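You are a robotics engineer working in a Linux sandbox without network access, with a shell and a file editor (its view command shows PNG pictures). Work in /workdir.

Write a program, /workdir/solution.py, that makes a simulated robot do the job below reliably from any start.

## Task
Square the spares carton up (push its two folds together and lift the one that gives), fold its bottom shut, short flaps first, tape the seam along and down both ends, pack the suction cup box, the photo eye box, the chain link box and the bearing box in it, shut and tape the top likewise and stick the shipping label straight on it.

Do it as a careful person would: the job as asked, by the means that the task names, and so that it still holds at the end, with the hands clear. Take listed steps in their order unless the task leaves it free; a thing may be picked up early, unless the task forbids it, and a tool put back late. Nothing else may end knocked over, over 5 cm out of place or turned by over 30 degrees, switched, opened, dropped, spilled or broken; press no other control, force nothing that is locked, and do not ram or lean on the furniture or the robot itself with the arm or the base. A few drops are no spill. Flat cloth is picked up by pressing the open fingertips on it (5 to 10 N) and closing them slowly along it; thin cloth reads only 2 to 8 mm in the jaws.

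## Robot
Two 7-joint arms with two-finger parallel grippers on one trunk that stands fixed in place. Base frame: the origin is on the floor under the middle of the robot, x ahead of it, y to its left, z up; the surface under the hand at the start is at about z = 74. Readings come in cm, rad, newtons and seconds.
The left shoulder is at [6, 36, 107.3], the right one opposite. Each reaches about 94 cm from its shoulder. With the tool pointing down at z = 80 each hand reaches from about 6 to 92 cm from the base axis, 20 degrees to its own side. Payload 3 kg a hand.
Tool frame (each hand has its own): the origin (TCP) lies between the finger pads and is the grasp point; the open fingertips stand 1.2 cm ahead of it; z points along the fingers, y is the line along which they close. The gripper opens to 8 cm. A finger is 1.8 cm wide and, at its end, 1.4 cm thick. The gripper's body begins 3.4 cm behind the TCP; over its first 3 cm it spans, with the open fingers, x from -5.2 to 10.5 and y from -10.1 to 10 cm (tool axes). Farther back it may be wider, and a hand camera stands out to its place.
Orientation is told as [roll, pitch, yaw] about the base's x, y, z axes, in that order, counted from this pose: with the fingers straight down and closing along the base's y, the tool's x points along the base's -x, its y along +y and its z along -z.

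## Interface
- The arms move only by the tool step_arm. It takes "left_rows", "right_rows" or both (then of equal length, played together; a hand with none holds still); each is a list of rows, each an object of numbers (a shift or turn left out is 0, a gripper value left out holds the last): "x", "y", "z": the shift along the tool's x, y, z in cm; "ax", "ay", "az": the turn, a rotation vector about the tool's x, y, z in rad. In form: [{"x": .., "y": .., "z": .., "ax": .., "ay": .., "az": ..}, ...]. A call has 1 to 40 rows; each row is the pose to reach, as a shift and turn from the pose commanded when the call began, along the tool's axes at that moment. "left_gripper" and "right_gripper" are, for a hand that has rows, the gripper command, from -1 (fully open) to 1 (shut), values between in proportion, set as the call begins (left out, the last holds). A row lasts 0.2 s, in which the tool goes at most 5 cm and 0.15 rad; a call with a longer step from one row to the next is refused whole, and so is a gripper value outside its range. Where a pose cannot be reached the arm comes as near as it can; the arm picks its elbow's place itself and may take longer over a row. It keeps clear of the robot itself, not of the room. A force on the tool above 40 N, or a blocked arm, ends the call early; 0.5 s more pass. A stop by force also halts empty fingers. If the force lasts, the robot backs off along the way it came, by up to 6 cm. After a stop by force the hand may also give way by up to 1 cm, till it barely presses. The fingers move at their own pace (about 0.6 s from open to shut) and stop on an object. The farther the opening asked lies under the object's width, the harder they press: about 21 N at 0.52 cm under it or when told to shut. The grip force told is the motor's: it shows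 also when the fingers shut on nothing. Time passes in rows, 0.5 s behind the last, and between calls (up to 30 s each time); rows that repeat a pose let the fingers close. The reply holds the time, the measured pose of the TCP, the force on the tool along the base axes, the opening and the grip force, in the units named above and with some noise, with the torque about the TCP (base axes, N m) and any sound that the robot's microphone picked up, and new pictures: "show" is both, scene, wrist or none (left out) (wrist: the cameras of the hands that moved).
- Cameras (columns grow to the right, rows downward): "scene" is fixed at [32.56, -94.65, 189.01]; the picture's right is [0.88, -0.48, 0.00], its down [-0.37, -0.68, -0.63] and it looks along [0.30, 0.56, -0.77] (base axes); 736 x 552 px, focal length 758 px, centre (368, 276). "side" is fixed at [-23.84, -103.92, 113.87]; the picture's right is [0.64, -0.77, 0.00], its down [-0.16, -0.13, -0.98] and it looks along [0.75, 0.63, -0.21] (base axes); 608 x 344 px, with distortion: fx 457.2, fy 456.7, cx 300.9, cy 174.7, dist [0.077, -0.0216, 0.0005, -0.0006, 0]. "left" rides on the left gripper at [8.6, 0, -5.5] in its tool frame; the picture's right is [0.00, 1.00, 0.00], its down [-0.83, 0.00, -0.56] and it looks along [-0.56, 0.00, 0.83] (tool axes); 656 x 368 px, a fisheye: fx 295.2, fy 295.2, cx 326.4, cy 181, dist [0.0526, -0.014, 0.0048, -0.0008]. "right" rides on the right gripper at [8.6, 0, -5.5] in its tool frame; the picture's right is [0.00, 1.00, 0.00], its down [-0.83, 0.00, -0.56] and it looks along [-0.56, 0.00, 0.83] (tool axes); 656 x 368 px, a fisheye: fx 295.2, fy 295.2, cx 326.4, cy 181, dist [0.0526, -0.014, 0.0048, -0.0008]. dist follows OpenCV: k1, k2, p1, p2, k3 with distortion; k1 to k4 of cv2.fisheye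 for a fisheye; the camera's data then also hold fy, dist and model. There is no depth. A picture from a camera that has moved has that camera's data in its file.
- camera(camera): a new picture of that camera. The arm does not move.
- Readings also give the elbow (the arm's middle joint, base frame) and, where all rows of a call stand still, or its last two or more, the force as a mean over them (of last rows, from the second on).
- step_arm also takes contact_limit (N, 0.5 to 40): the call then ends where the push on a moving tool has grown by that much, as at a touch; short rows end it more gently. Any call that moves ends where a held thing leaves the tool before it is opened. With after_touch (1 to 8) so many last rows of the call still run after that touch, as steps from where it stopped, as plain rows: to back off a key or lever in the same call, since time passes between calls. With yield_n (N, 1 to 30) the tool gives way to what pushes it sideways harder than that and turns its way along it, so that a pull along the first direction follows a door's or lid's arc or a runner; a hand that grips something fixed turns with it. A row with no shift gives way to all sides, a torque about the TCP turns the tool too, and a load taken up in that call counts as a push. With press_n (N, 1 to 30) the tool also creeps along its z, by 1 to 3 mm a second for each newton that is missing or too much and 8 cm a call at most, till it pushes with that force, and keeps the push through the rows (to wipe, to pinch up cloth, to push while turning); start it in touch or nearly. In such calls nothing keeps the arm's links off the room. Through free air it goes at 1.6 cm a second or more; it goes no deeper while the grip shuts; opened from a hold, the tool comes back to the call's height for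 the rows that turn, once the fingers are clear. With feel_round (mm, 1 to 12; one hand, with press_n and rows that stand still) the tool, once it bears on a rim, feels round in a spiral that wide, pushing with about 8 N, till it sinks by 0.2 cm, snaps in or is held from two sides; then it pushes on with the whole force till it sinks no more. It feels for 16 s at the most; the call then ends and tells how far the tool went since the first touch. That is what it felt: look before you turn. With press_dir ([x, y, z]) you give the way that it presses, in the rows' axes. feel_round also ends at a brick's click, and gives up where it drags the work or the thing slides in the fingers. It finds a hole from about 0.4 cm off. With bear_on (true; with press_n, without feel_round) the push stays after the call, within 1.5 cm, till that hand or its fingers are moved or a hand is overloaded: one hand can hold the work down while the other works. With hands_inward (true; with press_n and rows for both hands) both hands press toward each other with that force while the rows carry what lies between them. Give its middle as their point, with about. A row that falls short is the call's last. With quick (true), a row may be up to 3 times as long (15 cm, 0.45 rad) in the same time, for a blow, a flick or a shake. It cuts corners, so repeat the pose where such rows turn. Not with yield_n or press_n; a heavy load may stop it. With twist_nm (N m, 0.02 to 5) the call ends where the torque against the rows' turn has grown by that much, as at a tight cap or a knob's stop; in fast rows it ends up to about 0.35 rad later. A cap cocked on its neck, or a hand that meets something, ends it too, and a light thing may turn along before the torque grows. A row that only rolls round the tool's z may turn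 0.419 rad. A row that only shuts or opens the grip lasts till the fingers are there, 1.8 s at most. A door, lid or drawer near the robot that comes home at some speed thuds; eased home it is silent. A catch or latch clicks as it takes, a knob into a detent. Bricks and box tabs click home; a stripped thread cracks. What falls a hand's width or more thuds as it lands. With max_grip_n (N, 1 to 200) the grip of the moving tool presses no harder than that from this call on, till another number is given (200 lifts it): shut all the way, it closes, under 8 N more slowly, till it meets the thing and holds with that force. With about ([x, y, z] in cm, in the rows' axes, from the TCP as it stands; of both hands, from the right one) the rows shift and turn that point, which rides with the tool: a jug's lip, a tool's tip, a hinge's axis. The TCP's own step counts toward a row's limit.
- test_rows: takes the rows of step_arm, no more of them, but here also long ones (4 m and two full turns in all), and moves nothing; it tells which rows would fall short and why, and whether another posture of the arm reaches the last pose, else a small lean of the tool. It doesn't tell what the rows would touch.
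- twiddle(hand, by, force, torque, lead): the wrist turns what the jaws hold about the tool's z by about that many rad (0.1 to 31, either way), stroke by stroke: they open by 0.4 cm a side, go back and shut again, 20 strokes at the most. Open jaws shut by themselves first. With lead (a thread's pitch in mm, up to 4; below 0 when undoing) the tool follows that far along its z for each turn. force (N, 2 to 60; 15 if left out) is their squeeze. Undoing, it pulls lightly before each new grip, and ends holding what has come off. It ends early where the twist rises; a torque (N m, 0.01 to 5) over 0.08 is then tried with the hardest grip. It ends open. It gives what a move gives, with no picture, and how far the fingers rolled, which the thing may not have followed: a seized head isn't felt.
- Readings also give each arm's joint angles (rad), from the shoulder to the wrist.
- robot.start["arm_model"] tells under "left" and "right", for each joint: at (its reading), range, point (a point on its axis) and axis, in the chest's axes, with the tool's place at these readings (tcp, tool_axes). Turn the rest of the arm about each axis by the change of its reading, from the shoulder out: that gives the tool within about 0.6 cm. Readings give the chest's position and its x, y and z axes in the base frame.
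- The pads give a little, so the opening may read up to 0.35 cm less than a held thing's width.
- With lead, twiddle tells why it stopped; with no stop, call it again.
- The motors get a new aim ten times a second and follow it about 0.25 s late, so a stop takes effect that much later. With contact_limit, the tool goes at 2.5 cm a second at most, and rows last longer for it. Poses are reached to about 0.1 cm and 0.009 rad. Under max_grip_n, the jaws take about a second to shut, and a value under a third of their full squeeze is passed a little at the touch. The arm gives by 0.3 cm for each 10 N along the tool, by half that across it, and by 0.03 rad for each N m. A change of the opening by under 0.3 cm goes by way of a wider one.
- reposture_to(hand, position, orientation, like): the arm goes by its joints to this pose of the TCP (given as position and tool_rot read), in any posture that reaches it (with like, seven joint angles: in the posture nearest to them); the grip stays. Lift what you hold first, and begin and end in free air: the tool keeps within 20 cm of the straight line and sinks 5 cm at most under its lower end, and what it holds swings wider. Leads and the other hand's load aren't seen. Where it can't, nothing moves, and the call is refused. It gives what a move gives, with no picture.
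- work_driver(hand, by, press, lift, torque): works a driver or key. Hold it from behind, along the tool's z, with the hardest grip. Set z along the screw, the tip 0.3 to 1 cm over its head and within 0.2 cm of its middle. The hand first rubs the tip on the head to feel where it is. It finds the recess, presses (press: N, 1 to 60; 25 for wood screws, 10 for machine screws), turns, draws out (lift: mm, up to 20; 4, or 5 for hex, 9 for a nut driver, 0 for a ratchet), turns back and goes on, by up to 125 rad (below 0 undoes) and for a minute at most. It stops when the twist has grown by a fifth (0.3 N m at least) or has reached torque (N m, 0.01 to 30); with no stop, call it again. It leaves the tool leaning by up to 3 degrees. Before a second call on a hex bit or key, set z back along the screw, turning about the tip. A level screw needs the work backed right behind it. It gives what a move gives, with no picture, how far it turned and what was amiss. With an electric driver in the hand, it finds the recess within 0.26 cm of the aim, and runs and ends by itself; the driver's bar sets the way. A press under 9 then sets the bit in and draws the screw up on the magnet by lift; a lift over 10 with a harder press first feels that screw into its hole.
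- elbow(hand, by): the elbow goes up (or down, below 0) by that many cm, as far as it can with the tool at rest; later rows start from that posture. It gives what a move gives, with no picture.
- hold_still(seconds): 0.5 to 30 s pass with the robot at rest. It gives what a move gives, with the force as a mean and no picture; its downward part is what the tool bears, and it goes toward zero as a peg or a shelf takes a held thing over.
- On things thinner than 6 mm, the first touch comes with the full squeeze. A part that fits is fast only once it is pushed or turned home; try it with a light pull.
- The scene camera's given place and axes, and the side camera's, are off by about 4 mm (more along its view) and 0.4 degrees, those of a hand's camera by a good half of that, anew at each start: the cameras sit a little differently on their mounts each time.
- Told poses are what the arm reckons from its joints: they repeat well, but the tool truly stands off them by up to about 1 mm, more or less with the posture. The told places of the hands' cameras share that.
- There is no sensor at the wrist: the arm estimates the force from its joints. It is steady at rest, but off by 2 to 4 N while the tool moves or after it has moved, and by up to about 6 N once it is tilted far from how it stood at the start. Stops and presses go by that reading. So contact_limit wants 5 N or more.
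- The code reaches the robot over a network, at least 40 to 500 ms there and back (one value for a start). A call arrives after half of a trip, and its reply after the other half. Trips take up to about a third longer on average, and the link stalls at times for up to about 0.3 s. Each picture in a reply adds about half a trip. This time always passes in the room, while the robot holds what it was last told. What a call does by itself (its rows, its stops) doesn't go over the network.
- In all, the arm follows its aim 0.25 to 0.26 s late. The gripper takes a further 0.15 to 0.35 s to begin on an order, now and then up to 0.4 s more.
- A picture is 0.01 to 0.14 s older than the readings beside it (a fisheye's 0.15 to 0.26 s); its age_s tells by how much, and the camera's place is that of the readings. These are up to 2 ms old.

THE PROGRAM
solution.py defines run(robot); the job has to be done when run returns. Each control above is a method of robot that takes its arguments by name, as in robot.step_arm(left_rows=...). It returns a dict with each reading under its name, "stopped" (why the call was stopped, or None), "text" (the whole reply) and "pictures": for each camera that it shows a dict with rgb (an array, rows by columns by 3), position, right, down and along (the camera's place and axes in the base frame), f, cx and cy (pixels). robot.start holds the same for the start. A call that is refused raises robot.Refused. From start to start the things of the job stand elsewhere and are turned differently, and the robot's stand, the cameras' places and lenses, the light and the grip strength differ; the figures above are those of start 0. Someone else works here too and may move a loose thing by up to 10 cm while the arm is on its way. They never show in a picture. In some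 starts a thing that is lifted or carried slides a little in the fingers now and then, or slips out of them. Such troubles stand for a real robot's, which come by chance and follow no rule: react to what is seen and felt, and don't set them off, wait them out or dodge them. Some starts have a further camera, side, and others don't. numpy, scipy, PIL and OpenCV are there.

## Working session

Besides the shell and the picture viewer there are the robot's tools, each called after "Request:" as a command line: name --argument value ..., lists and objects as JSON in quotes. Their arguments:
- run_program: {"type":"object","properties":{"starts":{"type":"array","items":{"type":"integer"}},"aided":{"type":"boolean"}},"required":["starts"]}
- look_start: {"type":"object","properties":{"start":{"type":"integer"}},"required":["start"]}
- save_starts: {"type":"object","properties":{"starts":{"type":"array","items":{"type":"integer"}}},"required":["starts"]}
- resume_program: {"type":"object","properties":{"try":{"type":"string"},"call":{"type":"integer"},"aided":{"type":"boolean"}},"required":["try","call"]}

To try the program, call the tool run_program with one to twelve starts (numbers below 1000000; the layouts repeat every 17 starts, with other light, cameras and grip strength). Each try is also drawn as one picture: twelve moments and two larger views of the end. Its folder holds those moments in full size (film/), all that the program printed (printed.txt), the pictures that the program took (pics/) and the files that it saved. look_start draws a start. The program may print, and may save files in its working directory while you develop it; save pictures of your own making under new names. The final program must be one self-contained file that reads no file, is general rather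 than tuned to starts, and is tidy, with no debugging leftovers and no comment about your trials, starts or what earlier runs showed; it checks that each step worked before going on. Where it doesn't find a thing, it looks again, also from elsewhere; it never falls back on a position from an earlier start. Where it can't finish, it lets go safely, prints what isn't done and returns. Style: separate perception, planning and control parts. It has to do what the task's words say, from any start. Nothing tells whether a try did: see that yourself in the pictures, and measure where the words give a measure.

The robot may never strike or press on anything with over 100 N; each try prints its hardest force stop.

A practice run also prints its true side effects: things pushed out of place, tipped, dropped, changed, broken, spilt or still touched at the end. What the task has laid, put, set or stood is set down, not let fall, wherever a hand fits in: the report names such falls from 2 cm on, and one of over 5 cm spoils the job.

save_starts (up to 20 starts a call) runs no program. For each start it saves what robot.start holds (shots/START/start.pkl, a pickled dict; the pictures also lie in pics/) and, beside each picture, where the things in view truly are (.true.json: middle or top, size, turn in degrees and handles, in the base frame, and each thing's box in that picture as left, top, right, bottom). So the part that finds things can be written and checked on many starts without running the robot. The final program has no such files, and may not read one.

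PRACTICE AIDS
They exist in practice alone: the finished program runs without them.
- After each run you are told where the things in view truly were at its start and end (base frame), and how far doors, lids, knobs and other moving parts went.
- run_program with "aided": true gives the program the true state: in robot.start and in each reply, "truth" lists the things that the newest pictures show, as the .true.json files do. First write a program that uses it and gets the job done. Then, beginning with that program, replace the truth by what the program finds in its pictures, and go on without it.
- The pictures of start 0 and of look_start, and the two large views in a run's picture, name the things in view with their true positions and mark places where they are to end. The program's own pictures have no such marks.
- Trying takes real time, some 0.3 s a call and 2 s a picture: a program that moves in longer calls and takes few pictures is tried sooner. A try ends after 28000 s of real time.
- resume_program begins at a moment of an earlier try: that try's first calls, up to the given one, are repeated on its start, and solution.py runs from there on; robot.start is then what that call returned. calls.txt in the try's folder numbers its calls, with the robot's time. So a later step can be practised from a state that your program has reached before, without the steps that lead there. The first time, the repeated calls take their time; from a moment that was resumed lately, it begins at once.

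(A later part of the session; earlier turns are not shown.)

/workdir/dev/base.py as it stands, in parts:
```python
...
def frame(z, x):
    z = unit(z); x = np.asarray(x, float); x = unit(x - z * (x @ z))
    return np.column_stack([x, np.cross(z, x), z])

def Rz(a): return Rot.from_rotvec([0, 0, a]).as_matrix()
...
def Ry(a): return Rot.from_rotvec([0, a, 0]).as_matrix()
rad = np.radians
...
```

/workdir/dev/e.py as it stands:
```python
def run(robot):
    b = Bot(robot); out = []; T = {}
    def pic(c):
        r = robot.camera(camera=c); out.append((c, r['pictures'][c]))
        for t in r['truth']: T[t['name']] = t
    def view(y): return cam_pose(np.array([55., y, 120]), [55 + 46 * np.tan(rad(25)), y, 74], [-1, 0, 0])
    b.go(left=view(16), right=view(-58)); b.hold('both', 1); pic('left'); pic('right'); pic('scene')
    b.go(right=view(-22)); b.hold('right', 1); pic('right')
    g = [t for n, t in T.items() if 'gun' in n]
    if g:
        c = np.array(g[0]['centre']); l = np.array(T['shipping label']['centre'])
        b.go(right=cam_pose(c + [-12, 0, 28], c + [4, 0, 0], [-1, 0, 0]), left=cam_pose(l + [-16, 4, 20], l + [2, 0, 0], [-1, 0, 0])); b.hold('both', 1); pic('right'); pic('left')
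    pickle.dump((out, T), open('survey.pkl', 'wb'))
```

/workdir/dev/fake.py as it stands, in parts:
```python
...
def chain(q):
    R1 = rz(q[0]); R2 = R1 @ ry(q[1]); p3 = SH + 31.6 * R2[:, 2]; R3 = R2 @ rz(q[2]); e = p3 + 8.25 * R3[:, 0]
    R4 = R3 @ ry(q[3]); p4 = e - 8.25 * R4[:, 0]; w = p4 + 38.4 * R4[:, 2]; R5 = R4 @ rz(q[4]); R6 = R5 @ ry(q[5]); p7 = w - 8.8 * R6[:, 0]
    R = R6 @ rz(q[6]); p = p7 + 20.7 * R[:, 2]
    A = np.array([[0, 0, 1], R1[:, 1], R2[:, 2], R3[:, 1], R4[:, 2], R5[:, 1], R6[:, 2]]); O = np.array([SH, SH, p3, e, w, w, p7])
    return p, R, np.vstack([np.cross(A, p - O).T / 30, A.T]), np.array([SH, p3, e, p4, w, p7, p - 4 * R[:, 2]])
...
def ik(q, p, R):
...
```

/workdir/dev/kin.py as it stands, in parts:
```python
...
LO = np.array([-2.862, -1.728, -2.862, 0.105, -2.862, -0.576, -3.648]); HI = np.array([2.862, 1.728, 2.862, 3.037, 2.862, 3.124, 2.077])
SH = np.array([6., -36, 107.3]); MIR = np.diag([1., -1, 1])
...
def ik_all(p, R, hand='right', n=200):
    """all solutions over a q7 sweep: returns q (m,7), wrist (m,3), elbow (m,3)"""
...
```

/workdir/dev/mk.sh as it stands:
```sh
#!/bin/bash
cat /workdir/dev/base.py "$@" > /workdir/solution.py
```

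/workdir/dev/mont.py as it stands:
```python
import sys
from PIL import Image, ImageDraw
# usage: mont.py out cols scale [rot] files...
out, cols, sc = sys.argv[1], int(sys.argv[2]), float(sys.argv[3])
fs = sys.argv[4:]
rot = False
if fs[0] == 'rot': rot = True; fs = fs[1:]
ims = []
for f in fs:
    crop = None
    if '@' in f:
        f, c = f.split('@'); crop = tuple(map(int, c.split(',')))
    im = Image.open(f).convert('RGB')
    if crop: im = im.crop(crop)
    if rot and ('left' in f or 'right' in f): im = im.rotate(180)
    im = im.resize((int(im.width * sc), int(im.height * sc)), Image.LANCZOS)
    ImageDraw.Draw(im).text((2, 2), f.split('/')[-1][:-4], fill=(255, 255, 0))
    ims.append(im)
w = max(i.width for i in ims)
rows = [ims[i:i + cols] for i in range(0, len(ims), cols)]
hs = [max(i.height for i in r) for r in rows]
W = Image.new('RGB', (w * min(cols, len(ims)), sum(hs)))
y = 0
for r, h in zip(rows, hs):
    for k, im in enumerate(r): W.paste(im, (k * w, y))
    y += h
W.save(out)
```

```bash
cd /workdir && cp dev/e.py dev/survey.py
cd dev && tail -5 kin.py && python - <<'E'
from kin import *
guns=[(81,-65.5,33),(76.9,-52.5,21),(77.3,-66,15),(85.9,-63.3,26),(80.4,-67.5,30),(85.7,-52.8,32),(74.5,-70.2,16),(75.4,-75.6,10),(85.7,-52.7,-12),(86.3,-56.2,4)]
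for name,t,side,xg in (('V1',37,-1,-7.2),('V3',15,-1,-3.8),('V2',0,-1,-3.5),('H27',26,1,-3.8),('H15',15,1,-3.8)):
    o=[]
    for x,y,a in guns:
        G=Rz(rad(a)); R=G@frame([np.sin(rad(t)),0,-np.cos(rad(t))],[side,0,0]); p=np.array([x,y,76.9])+G@[xg,-1.7,0]
        s=ik_all(p,R); q=s[:,:7]
        if len(q):
            m=np.minimum(q-LO,HI-q).min(1); i=m.argmax(); o.append(f'{m[i]:.2f}/{np.linalg.norm(s[i,7:10]-SH):.0f}')
        else: o.append('--')
    print(name,*o)
E
```

```text
    for r in pickle.load(open('/workdir/runs/003_start9/log.pkl', 'rb'))[::2]:
        for h in ('right', 'left'):
            q = np.array(r[h + '_joint angles']); p, R = fk(q, h)
            Q, W, E = ik_all(p, R, h, 2000)
            print(h, np.round(p - r[h + '_position'], 2), np.round(rpy_of(R) - r[h + '_tool_rot'], 3), len(Q), np.abs(Q - q).max(1).min() if len(Q) else None)Traceback (most recent call last):
  File "<stdin>", line 7, in <module>
TypeError: tuple indices must be integers or slices, not tuple
```

```bash
cd /workdir/dev && python - <<'E'
from kin import *
guns=[(81,-65.5,33),(76.9,-52.5,21),(77.3,-66,15),(85.9,-63.3,26),(80.4,-67.5,30),(85.7,-52.8,32),(74.5,-70.2,16),(75.4,-75.6,10),(85.7,-52.7,-12),(86.3,-56.2,4)]
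for name,t,side,xg in (('V1',37,-1,-7.2),('V3',15,-1,-3.8),('V2',0,-1,-3.5),('H27',26,1,-3.8),('H15',15,1,-3.8)):
    o=[]
    for x,y,a in guns:
        G=Rz(rad(a)); R=G@frame([np.sin(rad(t)),0,-np.cos(rad(t))],[side,0,0]); p=np.array([x,y,76.9])+G@[xg,-1.7,0]
        q,W,E=ik_all(p,R)
        if len(q):
            m=np.minimum(q-LO,HI-q).min(1); i=m.argmax(); o.append(f'{m[i]:.2f}/{np.linalg.norm(W[i]-SH):.0f}')
        else: o.append('--')
    print(name,*o)
E
```

```text
V1 0.65/67 0.94/57 0.83/61 0.59/68 0.65/66 0.70/65 0.83/61 0.76/63 0.69/62 0.74/63
V3 0.54/69 0.88/59 0.75/64 0.31/72 0.54/69 0.57/69 0.76/64 0.66/67 0.70/65 0.62/67
V2 0.32/72 0.82/63 0.65/68 -- -- -- 0.67/67 0.51/70 0.54/70 0.31/72
H27 0.52/69 0.58/60 0.49/64 0.32/71 0.52/69 0.43/68 0.58/64 0.43/66 0.72/63 0.49/66
H15 0.37/70 0.40/61 0.29/65 0.00/72 0.37/70 0.26/70 0.37/65 0.26/68 0.68/65 0.45/68
```

```bash
cd /workdir && python3 dev/mont.py pics/m.png 3 .8 $(ls runs/029_start11/pics/*side.png | tail -1) $(ls runs/029_start11/pics/*scene.png | tail -1) shots/7/pics/*scene.png shots/3/pics/*scene.png shots/13/pics/*scene.png shots/14/pics/*scene.png; tail -3 runs/029_start11/calls.txt; cat $(ls runs/029_start11/pics/*side.json | tail -1)
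```

```text
116 268.3 s step_arm
117 268.4 s camera
118 268.5 s camera
{"position": [9.74, -115.13, 131.89], "right": [0.8521, -0.5234, 0.0], "down": [-0.1933, -0.3147, -0.9293], "along": [0.4864, 0.7918, -0.3693], "f": 457.2, "cx": 300.9, "cy": 174.7, "fy": 456.7, "dist": [0.077, -0.0216, 0.0005, -0.0006, 0], "model": "radial", "age_s": 0.034}
```

View /workdir/pics/m.png

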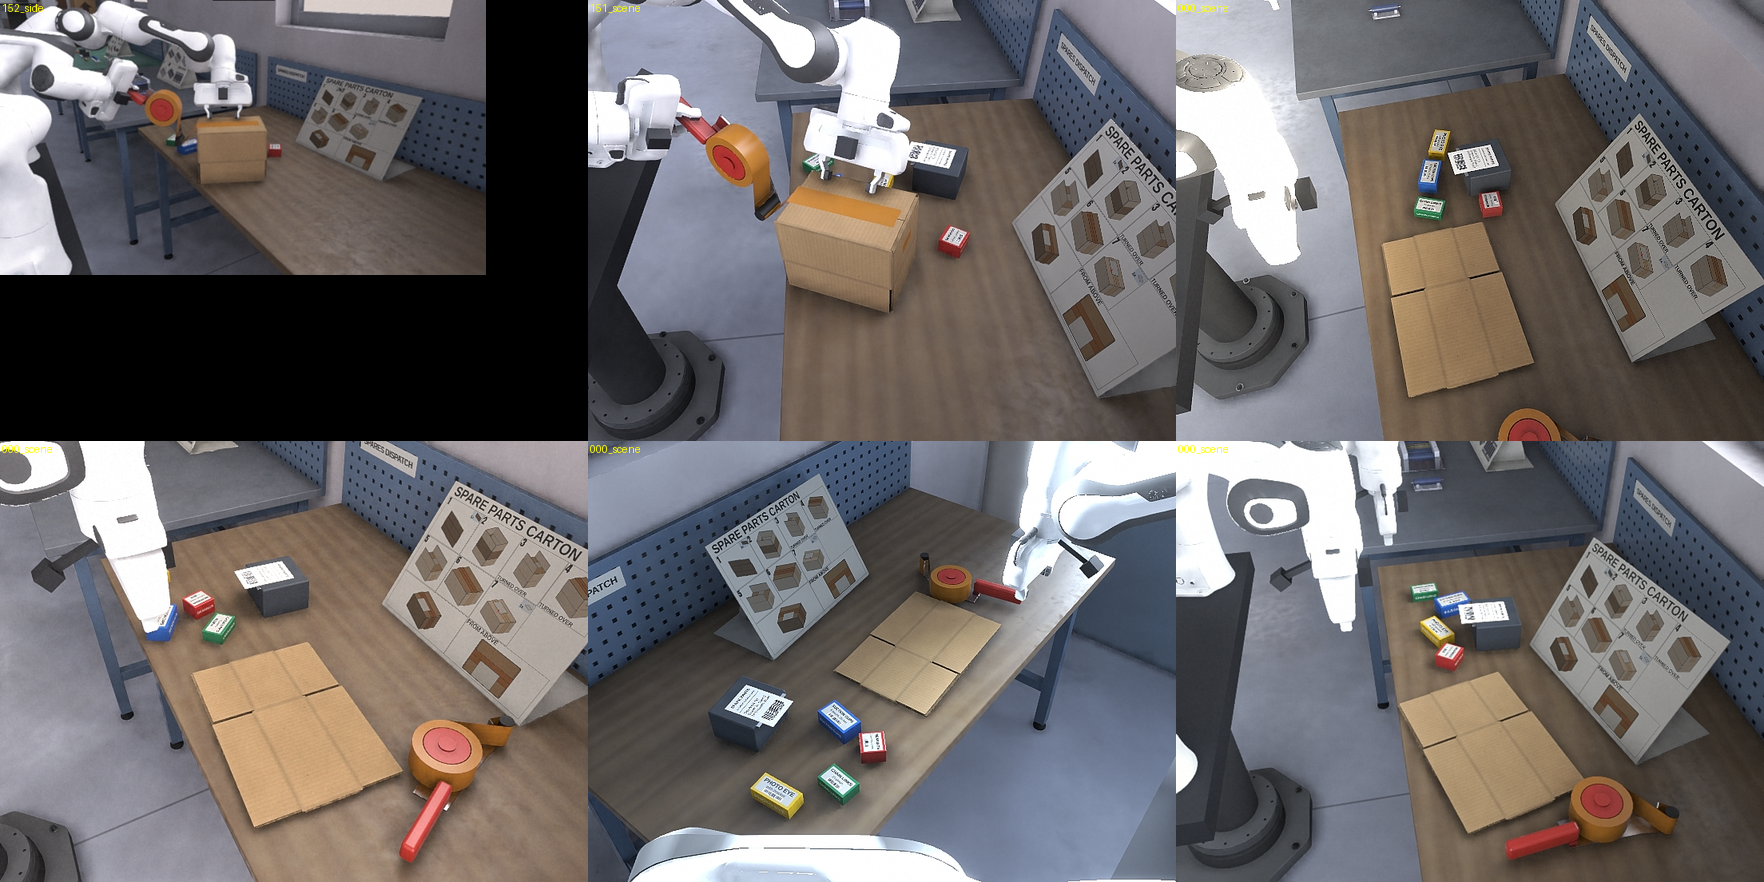

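```bash
cd /workdir/dev && cat > coll.py <<'E'
"""sphere-cloud collision model and local IK for offline planning"""
import numpy as np
from base import *
from kin import LO, HI, SH, MIR, ik_all
from fake import chain, ik
def seg(a, b, r, n): return np.c_[np.linspace(a, b, n), np.full(n, r)]
HAND = np.vstack([seg([0, -8.2, -5.4], [0, 8.2, -5.4], 2.2, 9), seg([0, -8.2, -8.8], [0, 8.2, -8.8], 2.2, 9), [[-3.6, 0, -6.1, 2.1], [9.45, 0, -6.5, 2.3]], seg([3, 0, -10], [9, 0, -8], 1, 4), seg([0, 0, -14], [0, 0, -24], 4.7, 4)])
def fingers(g): return np.vstack([seg([0, k * (g / 2 + .7), .4], [0, k * (g / 2 + .7), -3], .9, 3) for k in (1, -1)])
GUN = np.vstack([seg([-14, -1.7, 0], [-3, -1.7, 0], 1.7, 7), [[3.6 + 3 * np.cos(a), .9 + 3 * np.sin(a), 0, 2.7] for a in np.arange(8) * np.pi / 4], seg([14.15, -5.05, -2], [14.15, -5.05, 1.6], 1.2, 4), seg([8, -2, -2.3], [13, -4, -2.3], .8, 4)])
def place(S, p, R): return np.c_[S[:, :3] @ R.T + p, S[:, 3]]
def cloud(h, q, gap=8):
    p, R, _, P = chain(q); M = MIR if h == 'left' else np.eye(3); P = P @ M
    arm = np.vstack([seg(P[0] - [0, 0, 30], P[0], 8.5, 4), seg(P[0], P[1], 6.5, 6), seg(P[2], P[3], 7, 2), seg(P[3], P[4], 6, 8), seg(P[4], P[5], 5.5, 2)])
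    return np.vstack([arm, place(np.vstack([HAND, fingers(gap)]), M @ p, M @ R @ M)])
def dist(A, B): return (np.linalg.norm(A[:, None, :3] - B[:, :3], axis=2) - A[:, None, 3] - B[:, 3]).min()
def solve(h, q, p, R):
    M = MIR if h == 'left' else np.eye(3); return ik(q, M @ p, M @ R @ M)
def marg(q): return np.minimum(q - LO, HI - q).min(-1)
def best(h, p, R):
    q, W, E = ik_all(p, R, h)
    if not len(q): return None
    s = np.minimum(marg(q), .6) - .25 * np.abs(q[:, 2]) - .1 * np.abs(q[:, 0]); return q[s.argmax()]
def track(h, poses, q=None):
    q = best(h, *poses[0]) if q is None else q
    if q is None: return None
    out = []
    for p, R in poses:
        q, e = solve(h, q, p, R)
        if e > .003: return None
        out.append(q)
    return np.array(out)
def reach(q): return np.linalg.norm(chain(q)[3][4] - SH)
E
cat > s_tape.py <<'E'
from coll import *
import sys
ROL=np.array([14.15,-5.05,0])
def gframe(T,p): p=rad(p); return frame(np.cross([0,0,1],T),-np.array([0,0,np.cos(p)])-T*np.sin(p))
def path(p0):
    K=np.array([[-13,-5,p0],[-12.4,1,p0],[-4,1.2,p0/3],[4,1.2,20],[11.5,1.2,58],[12.4,-5.5,58]])
    return np.vstack([np.linspace(K[i],K[i+1],5)[:-1] for i in range(5)]+[K[-1:]])
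def hold(o,C,x,s,yaw,lean):
    R = C @ Rz(rad(yaw)) @ Ry(rad(lean)) @ frame([0, 0, -1], [1, 0, 0]); return o + C @ [x, s, 0] - R @ [.9, 0, 1.2], R
for name,t,side,xg in (('V1',41,-1,-7.2),('V3',18,-1,-3.8),('H27',29,1,-3.8)):
  RH=frame([np.sin(rad(t)),0,-np.cos(rad(t))],[side,0,0]); pg=np.array([xg,-1.7,0])
  for cy in (-14,-22):
    line=[]
    for az in (120,135,150,165,180):
      C=Rz(rad(az-90)); T=C[:,1]; res=None
      for p0 in (-40,-30,-20,-10,0):
        out=[]
        for top in (91.85,84.7):
          o=np.array([66,cy,top]); P=path(p0); Gs=[gframe(T,p) for _,_,p in P]; cs=[o+s*T+[0,0,z]-G@ROL for (s,z,_),G in zip(P,Gs)]
          q=track('right',[(c+G@pg,G@RH) for c,G in zip(cs,Gs)])
          if q is None or max(map(reach,q))>70: break
          ql=best('left',*hold(o,C,6.5,0,0,32))
          if ql is None: out.append((marg(q).min(),0,-9,-9)); continue
          L=cloud('left',ql)
          out.append((marg(q).min(),-np.abs(np.diff(q,axis=0)).max(),min(dist(L,cloud('right',k,2)) for k in q[8:]),min(dist(L[:22],place(GUN,c,G)) for c,G in list(zip(cs,Gs))[8:])))
        if len(out)==2: res=(p0,*np.min(out,0)); break
      line.append(f'{az}: --' if res is None else f'{az}: p{res[0]} m{res[1]:.2f} j{-res[2]:.1f} d{res[3]:.0f}/{res[4]:.0f}')
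    print(name,cy,' | '.join(line))
E
time python s_tape.py
```

```text
V1 -14 120: -- | 135: p-30 m0.02 j-0.0 d-9/-9 | 150: -- | 165: -- | 180: --
V1 -22 120: -- | 135: -- | 150: -- | 165: -- | 180: --
V3 -14 120: -- | 135: -- | 150: -- | 165: p-10 m0.16 j0.3 d9/8 | 180: p0 m0.14 j0.3 d9/8
V3 -22 120: -- | 135: -- | 150: -- | 165: p-10 m0.06 j0.3 d9/9 | 180: p0 m0.13 j0.3 d9/9
H27 -14 120: -- | 135: -- | 150: -- | 165: -- | 180: --
H27 -22 120: -- | 135: -- | 150: -- | 165: -- | 180: --
real	0m5.930s
user	0m5.072s
sys	0m0.079s
```

```bash
cd /workdir/dev && cat > s_tape2.py <<'E'
from coll import *
ROL=np.array([14.15,-5.05,0])
def gframe(T,p): p=rad(p); return frame(np.cross([0,0,1],T),-np.array([0,0,np.cos(p)])-T*np.sin(p))
keys=[(-13,-5,-40),(-13,-5,-20),(-13,-5,0),(0,1.2,10),(11.5,1.2,30),(11.5,1.2,55),(12.4,-5.5,55)]
for name,t,side,xg in (('V1',41,-1,-7.2),('V3',18,-1,-3.8),('H27',29,1,-3.8)):
  RH=frame([np.sin(rad(t)),0,-np.cos(rad(t))],[side,0,0]); pg=np.array([xg,-1.7,0])
  for cy in (-14,):
    for az in (105,120,135,150,165,180):
      C=Rz(rad(az-90)); T=C[:,1]; line=[]
      for s,z,p in keys:
        ms=[]
        for top in (91.85,84.7):
          G=gframe(T,p); c=np.array([66,cy,top])+s*T+[0,0,z]-G@ROL
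          q,W,E=ik_all(c+G@pg,G@RH); ok=(np.abs(q[:,2])<1.0)&(np.abs(q[:,0])<1.8)&(np.linalg.norm(W-SH,axis=1)<70.5)
          ms.append([marg(q[ok&k]).max() if (ok&k).any() else 0 for k in (q[:,4]>0,q[:,4]<=0)])
        line.append('%.2f,%.2f'%tuple(np.min(ms,0)))
      print(name,az,' | '.join(line))
E
python s_tape2.py
```

```text
V1 105 0.17,0.00 | 0.26,0.08 | 0.26,0.22 | 0.07,0.73 | 0.00,1.09 | 0.00,1.19 | 0.00,1.07
V1 120 0.12,0.00 | 0.29,0.00 | 0.43,0.04 | 0.23,0.37 | 0.05,0.87 | 0.00,0.00 | 0.00,0.97
V1 135 0.00,0.00 | 0.29,0.00 | 0.55,0.00 | 0.26,0.06 | 0.13,0.72 | 0.00,0.67 | 0.00,0.67
V1 150 0.00,0.00 | 0.23,0.00 | 0.60,0.00 | 0.58,0.00 | 0.32,0.26 | 0.00,0.44 | 0.00,0.36
V1 165 0.00,0.00 | 0.00,0.00 | 0.66,0.00 | 0.75,0.00 | 0.44,0.11 | 0.00,0.01 | 0.00,0.00
V1 180 0.00,0.00 | 0.00,0.00 | 0.69,0.00 | 0.95,0.00 | 0.35,0.00 | 0.21,0.00 | 0.12,0.00
V3 105 0.71,0.05 | 0.39,0.00 | 0.11,0.00 | 0.00,0.14 | 0.00,0.77 | 0.05,1.06 | 0.07,1.01
V3 120 0.63,0.00 | 0.96,0.22 | 0.53,0.00 | 0.09,0.00 | 0.00,0.29 | 0.00,0.56 | 0.00,0.58
V3 135 0.37,0.00 | 0.75,0.00 | 1.07,0.15 | 0.53,0.00 | 0.00,0.00 | 0.00,0.09 | 0.00,0.12
V3 150 0.14,0.00 | 0.60,0.00 | 1.04,0.00 | 0.87,0.04 | 0.31,0.00 | 0.00,0.00 | 0.00,0.00
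V3 165 0.00,0.00 | 0.43,0.00 | 0.95,0.00 | 0.93,0.00 | 0.44,0.00 | 0.25,0.00 | 0.22,0.00
V3 180 0.00,0.00 | 0.00,0.00 | 0.76,0.00 | 1.08,0.00 | 0.43,0.00 | 0.20,0.00 | 0.17,0.00
H27 105 1.00,0.22 | 0.67,0.12 | 0.38,0.00 | 0.06,0.12 | 0.11,0.55 | 0.00,0.84 | 0.00,0.78
H27 120 1.05,0.00 | 1.12,0.06 | 0.76,0.20 | 0.35,0.02 | 0.06,0.37 | 0.00,0.70 | 0.00,0.61
H27 135 0.80,0.00 | 1.07,0.00 | 1.09,0.03 | 0.75,0.15 | 0.00,0.00 | 0.00,0.41 | 0.00,0.35
H27 150 0.00,0.00 | 0.86,0.00 | 1.12,0.00 | 0.00,0.09 | 0.28,0.00 | 0.00,0.00 | 0.00,0.00
H27 165 0.00,0.00 | 0.00,0.00 | 0.99,0.00 | 0.94,0.00 | 0.48,0.00 | 0.07,0.00 | 0.00,0.00
H27 180 0.00,0.00 | 0.00,0.00 | 0.80,0.00 | 1.08,0.00 | 0.40,0.00 | 0.12,0.00 | 0.00,0.00
```

```bash
cd /workdir && grep -h -o "grasp_force: [0-9.]*" runs/*/printed.txt | sort | uniq -c; grep -l grasp_force runs/*/printed.txt
python - <<'E'
s=open('dev/survey.py').read()
s=s.replace("    pickle.dump(","    r = b.hold('both', 4, left_gripper=1, right_gripper=1); print('GRIP', r['left_grasp_force'], r['right_grasp_force'])\n    pickle.dump(")
s=s.replace("c + [-12, 0, 28], c + [4, 0, 0]","c + [-14, 0, 28], c + [6, 0, 0]").replace("l + [-16, 4, 20], l + [2, 0, 0]","l + [-18, 6, 20], l + [3, 0, 0]")
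open('dev/survey.py','w').write(s)
E
sh dev/mk.sh dev/survey.py
```

```text
      8 grasp_force: 0.0
      6 grasp_force: 0.1
      1 grasp_force: 0.2
      1 grasp_force: 33.1
      1 grasp_force: 33.5
runs/002_start0/printed.txt
runs/007_start1/printed.txt
runs/019_start9/printed.txt
runs/026_start9/printed.txt
```

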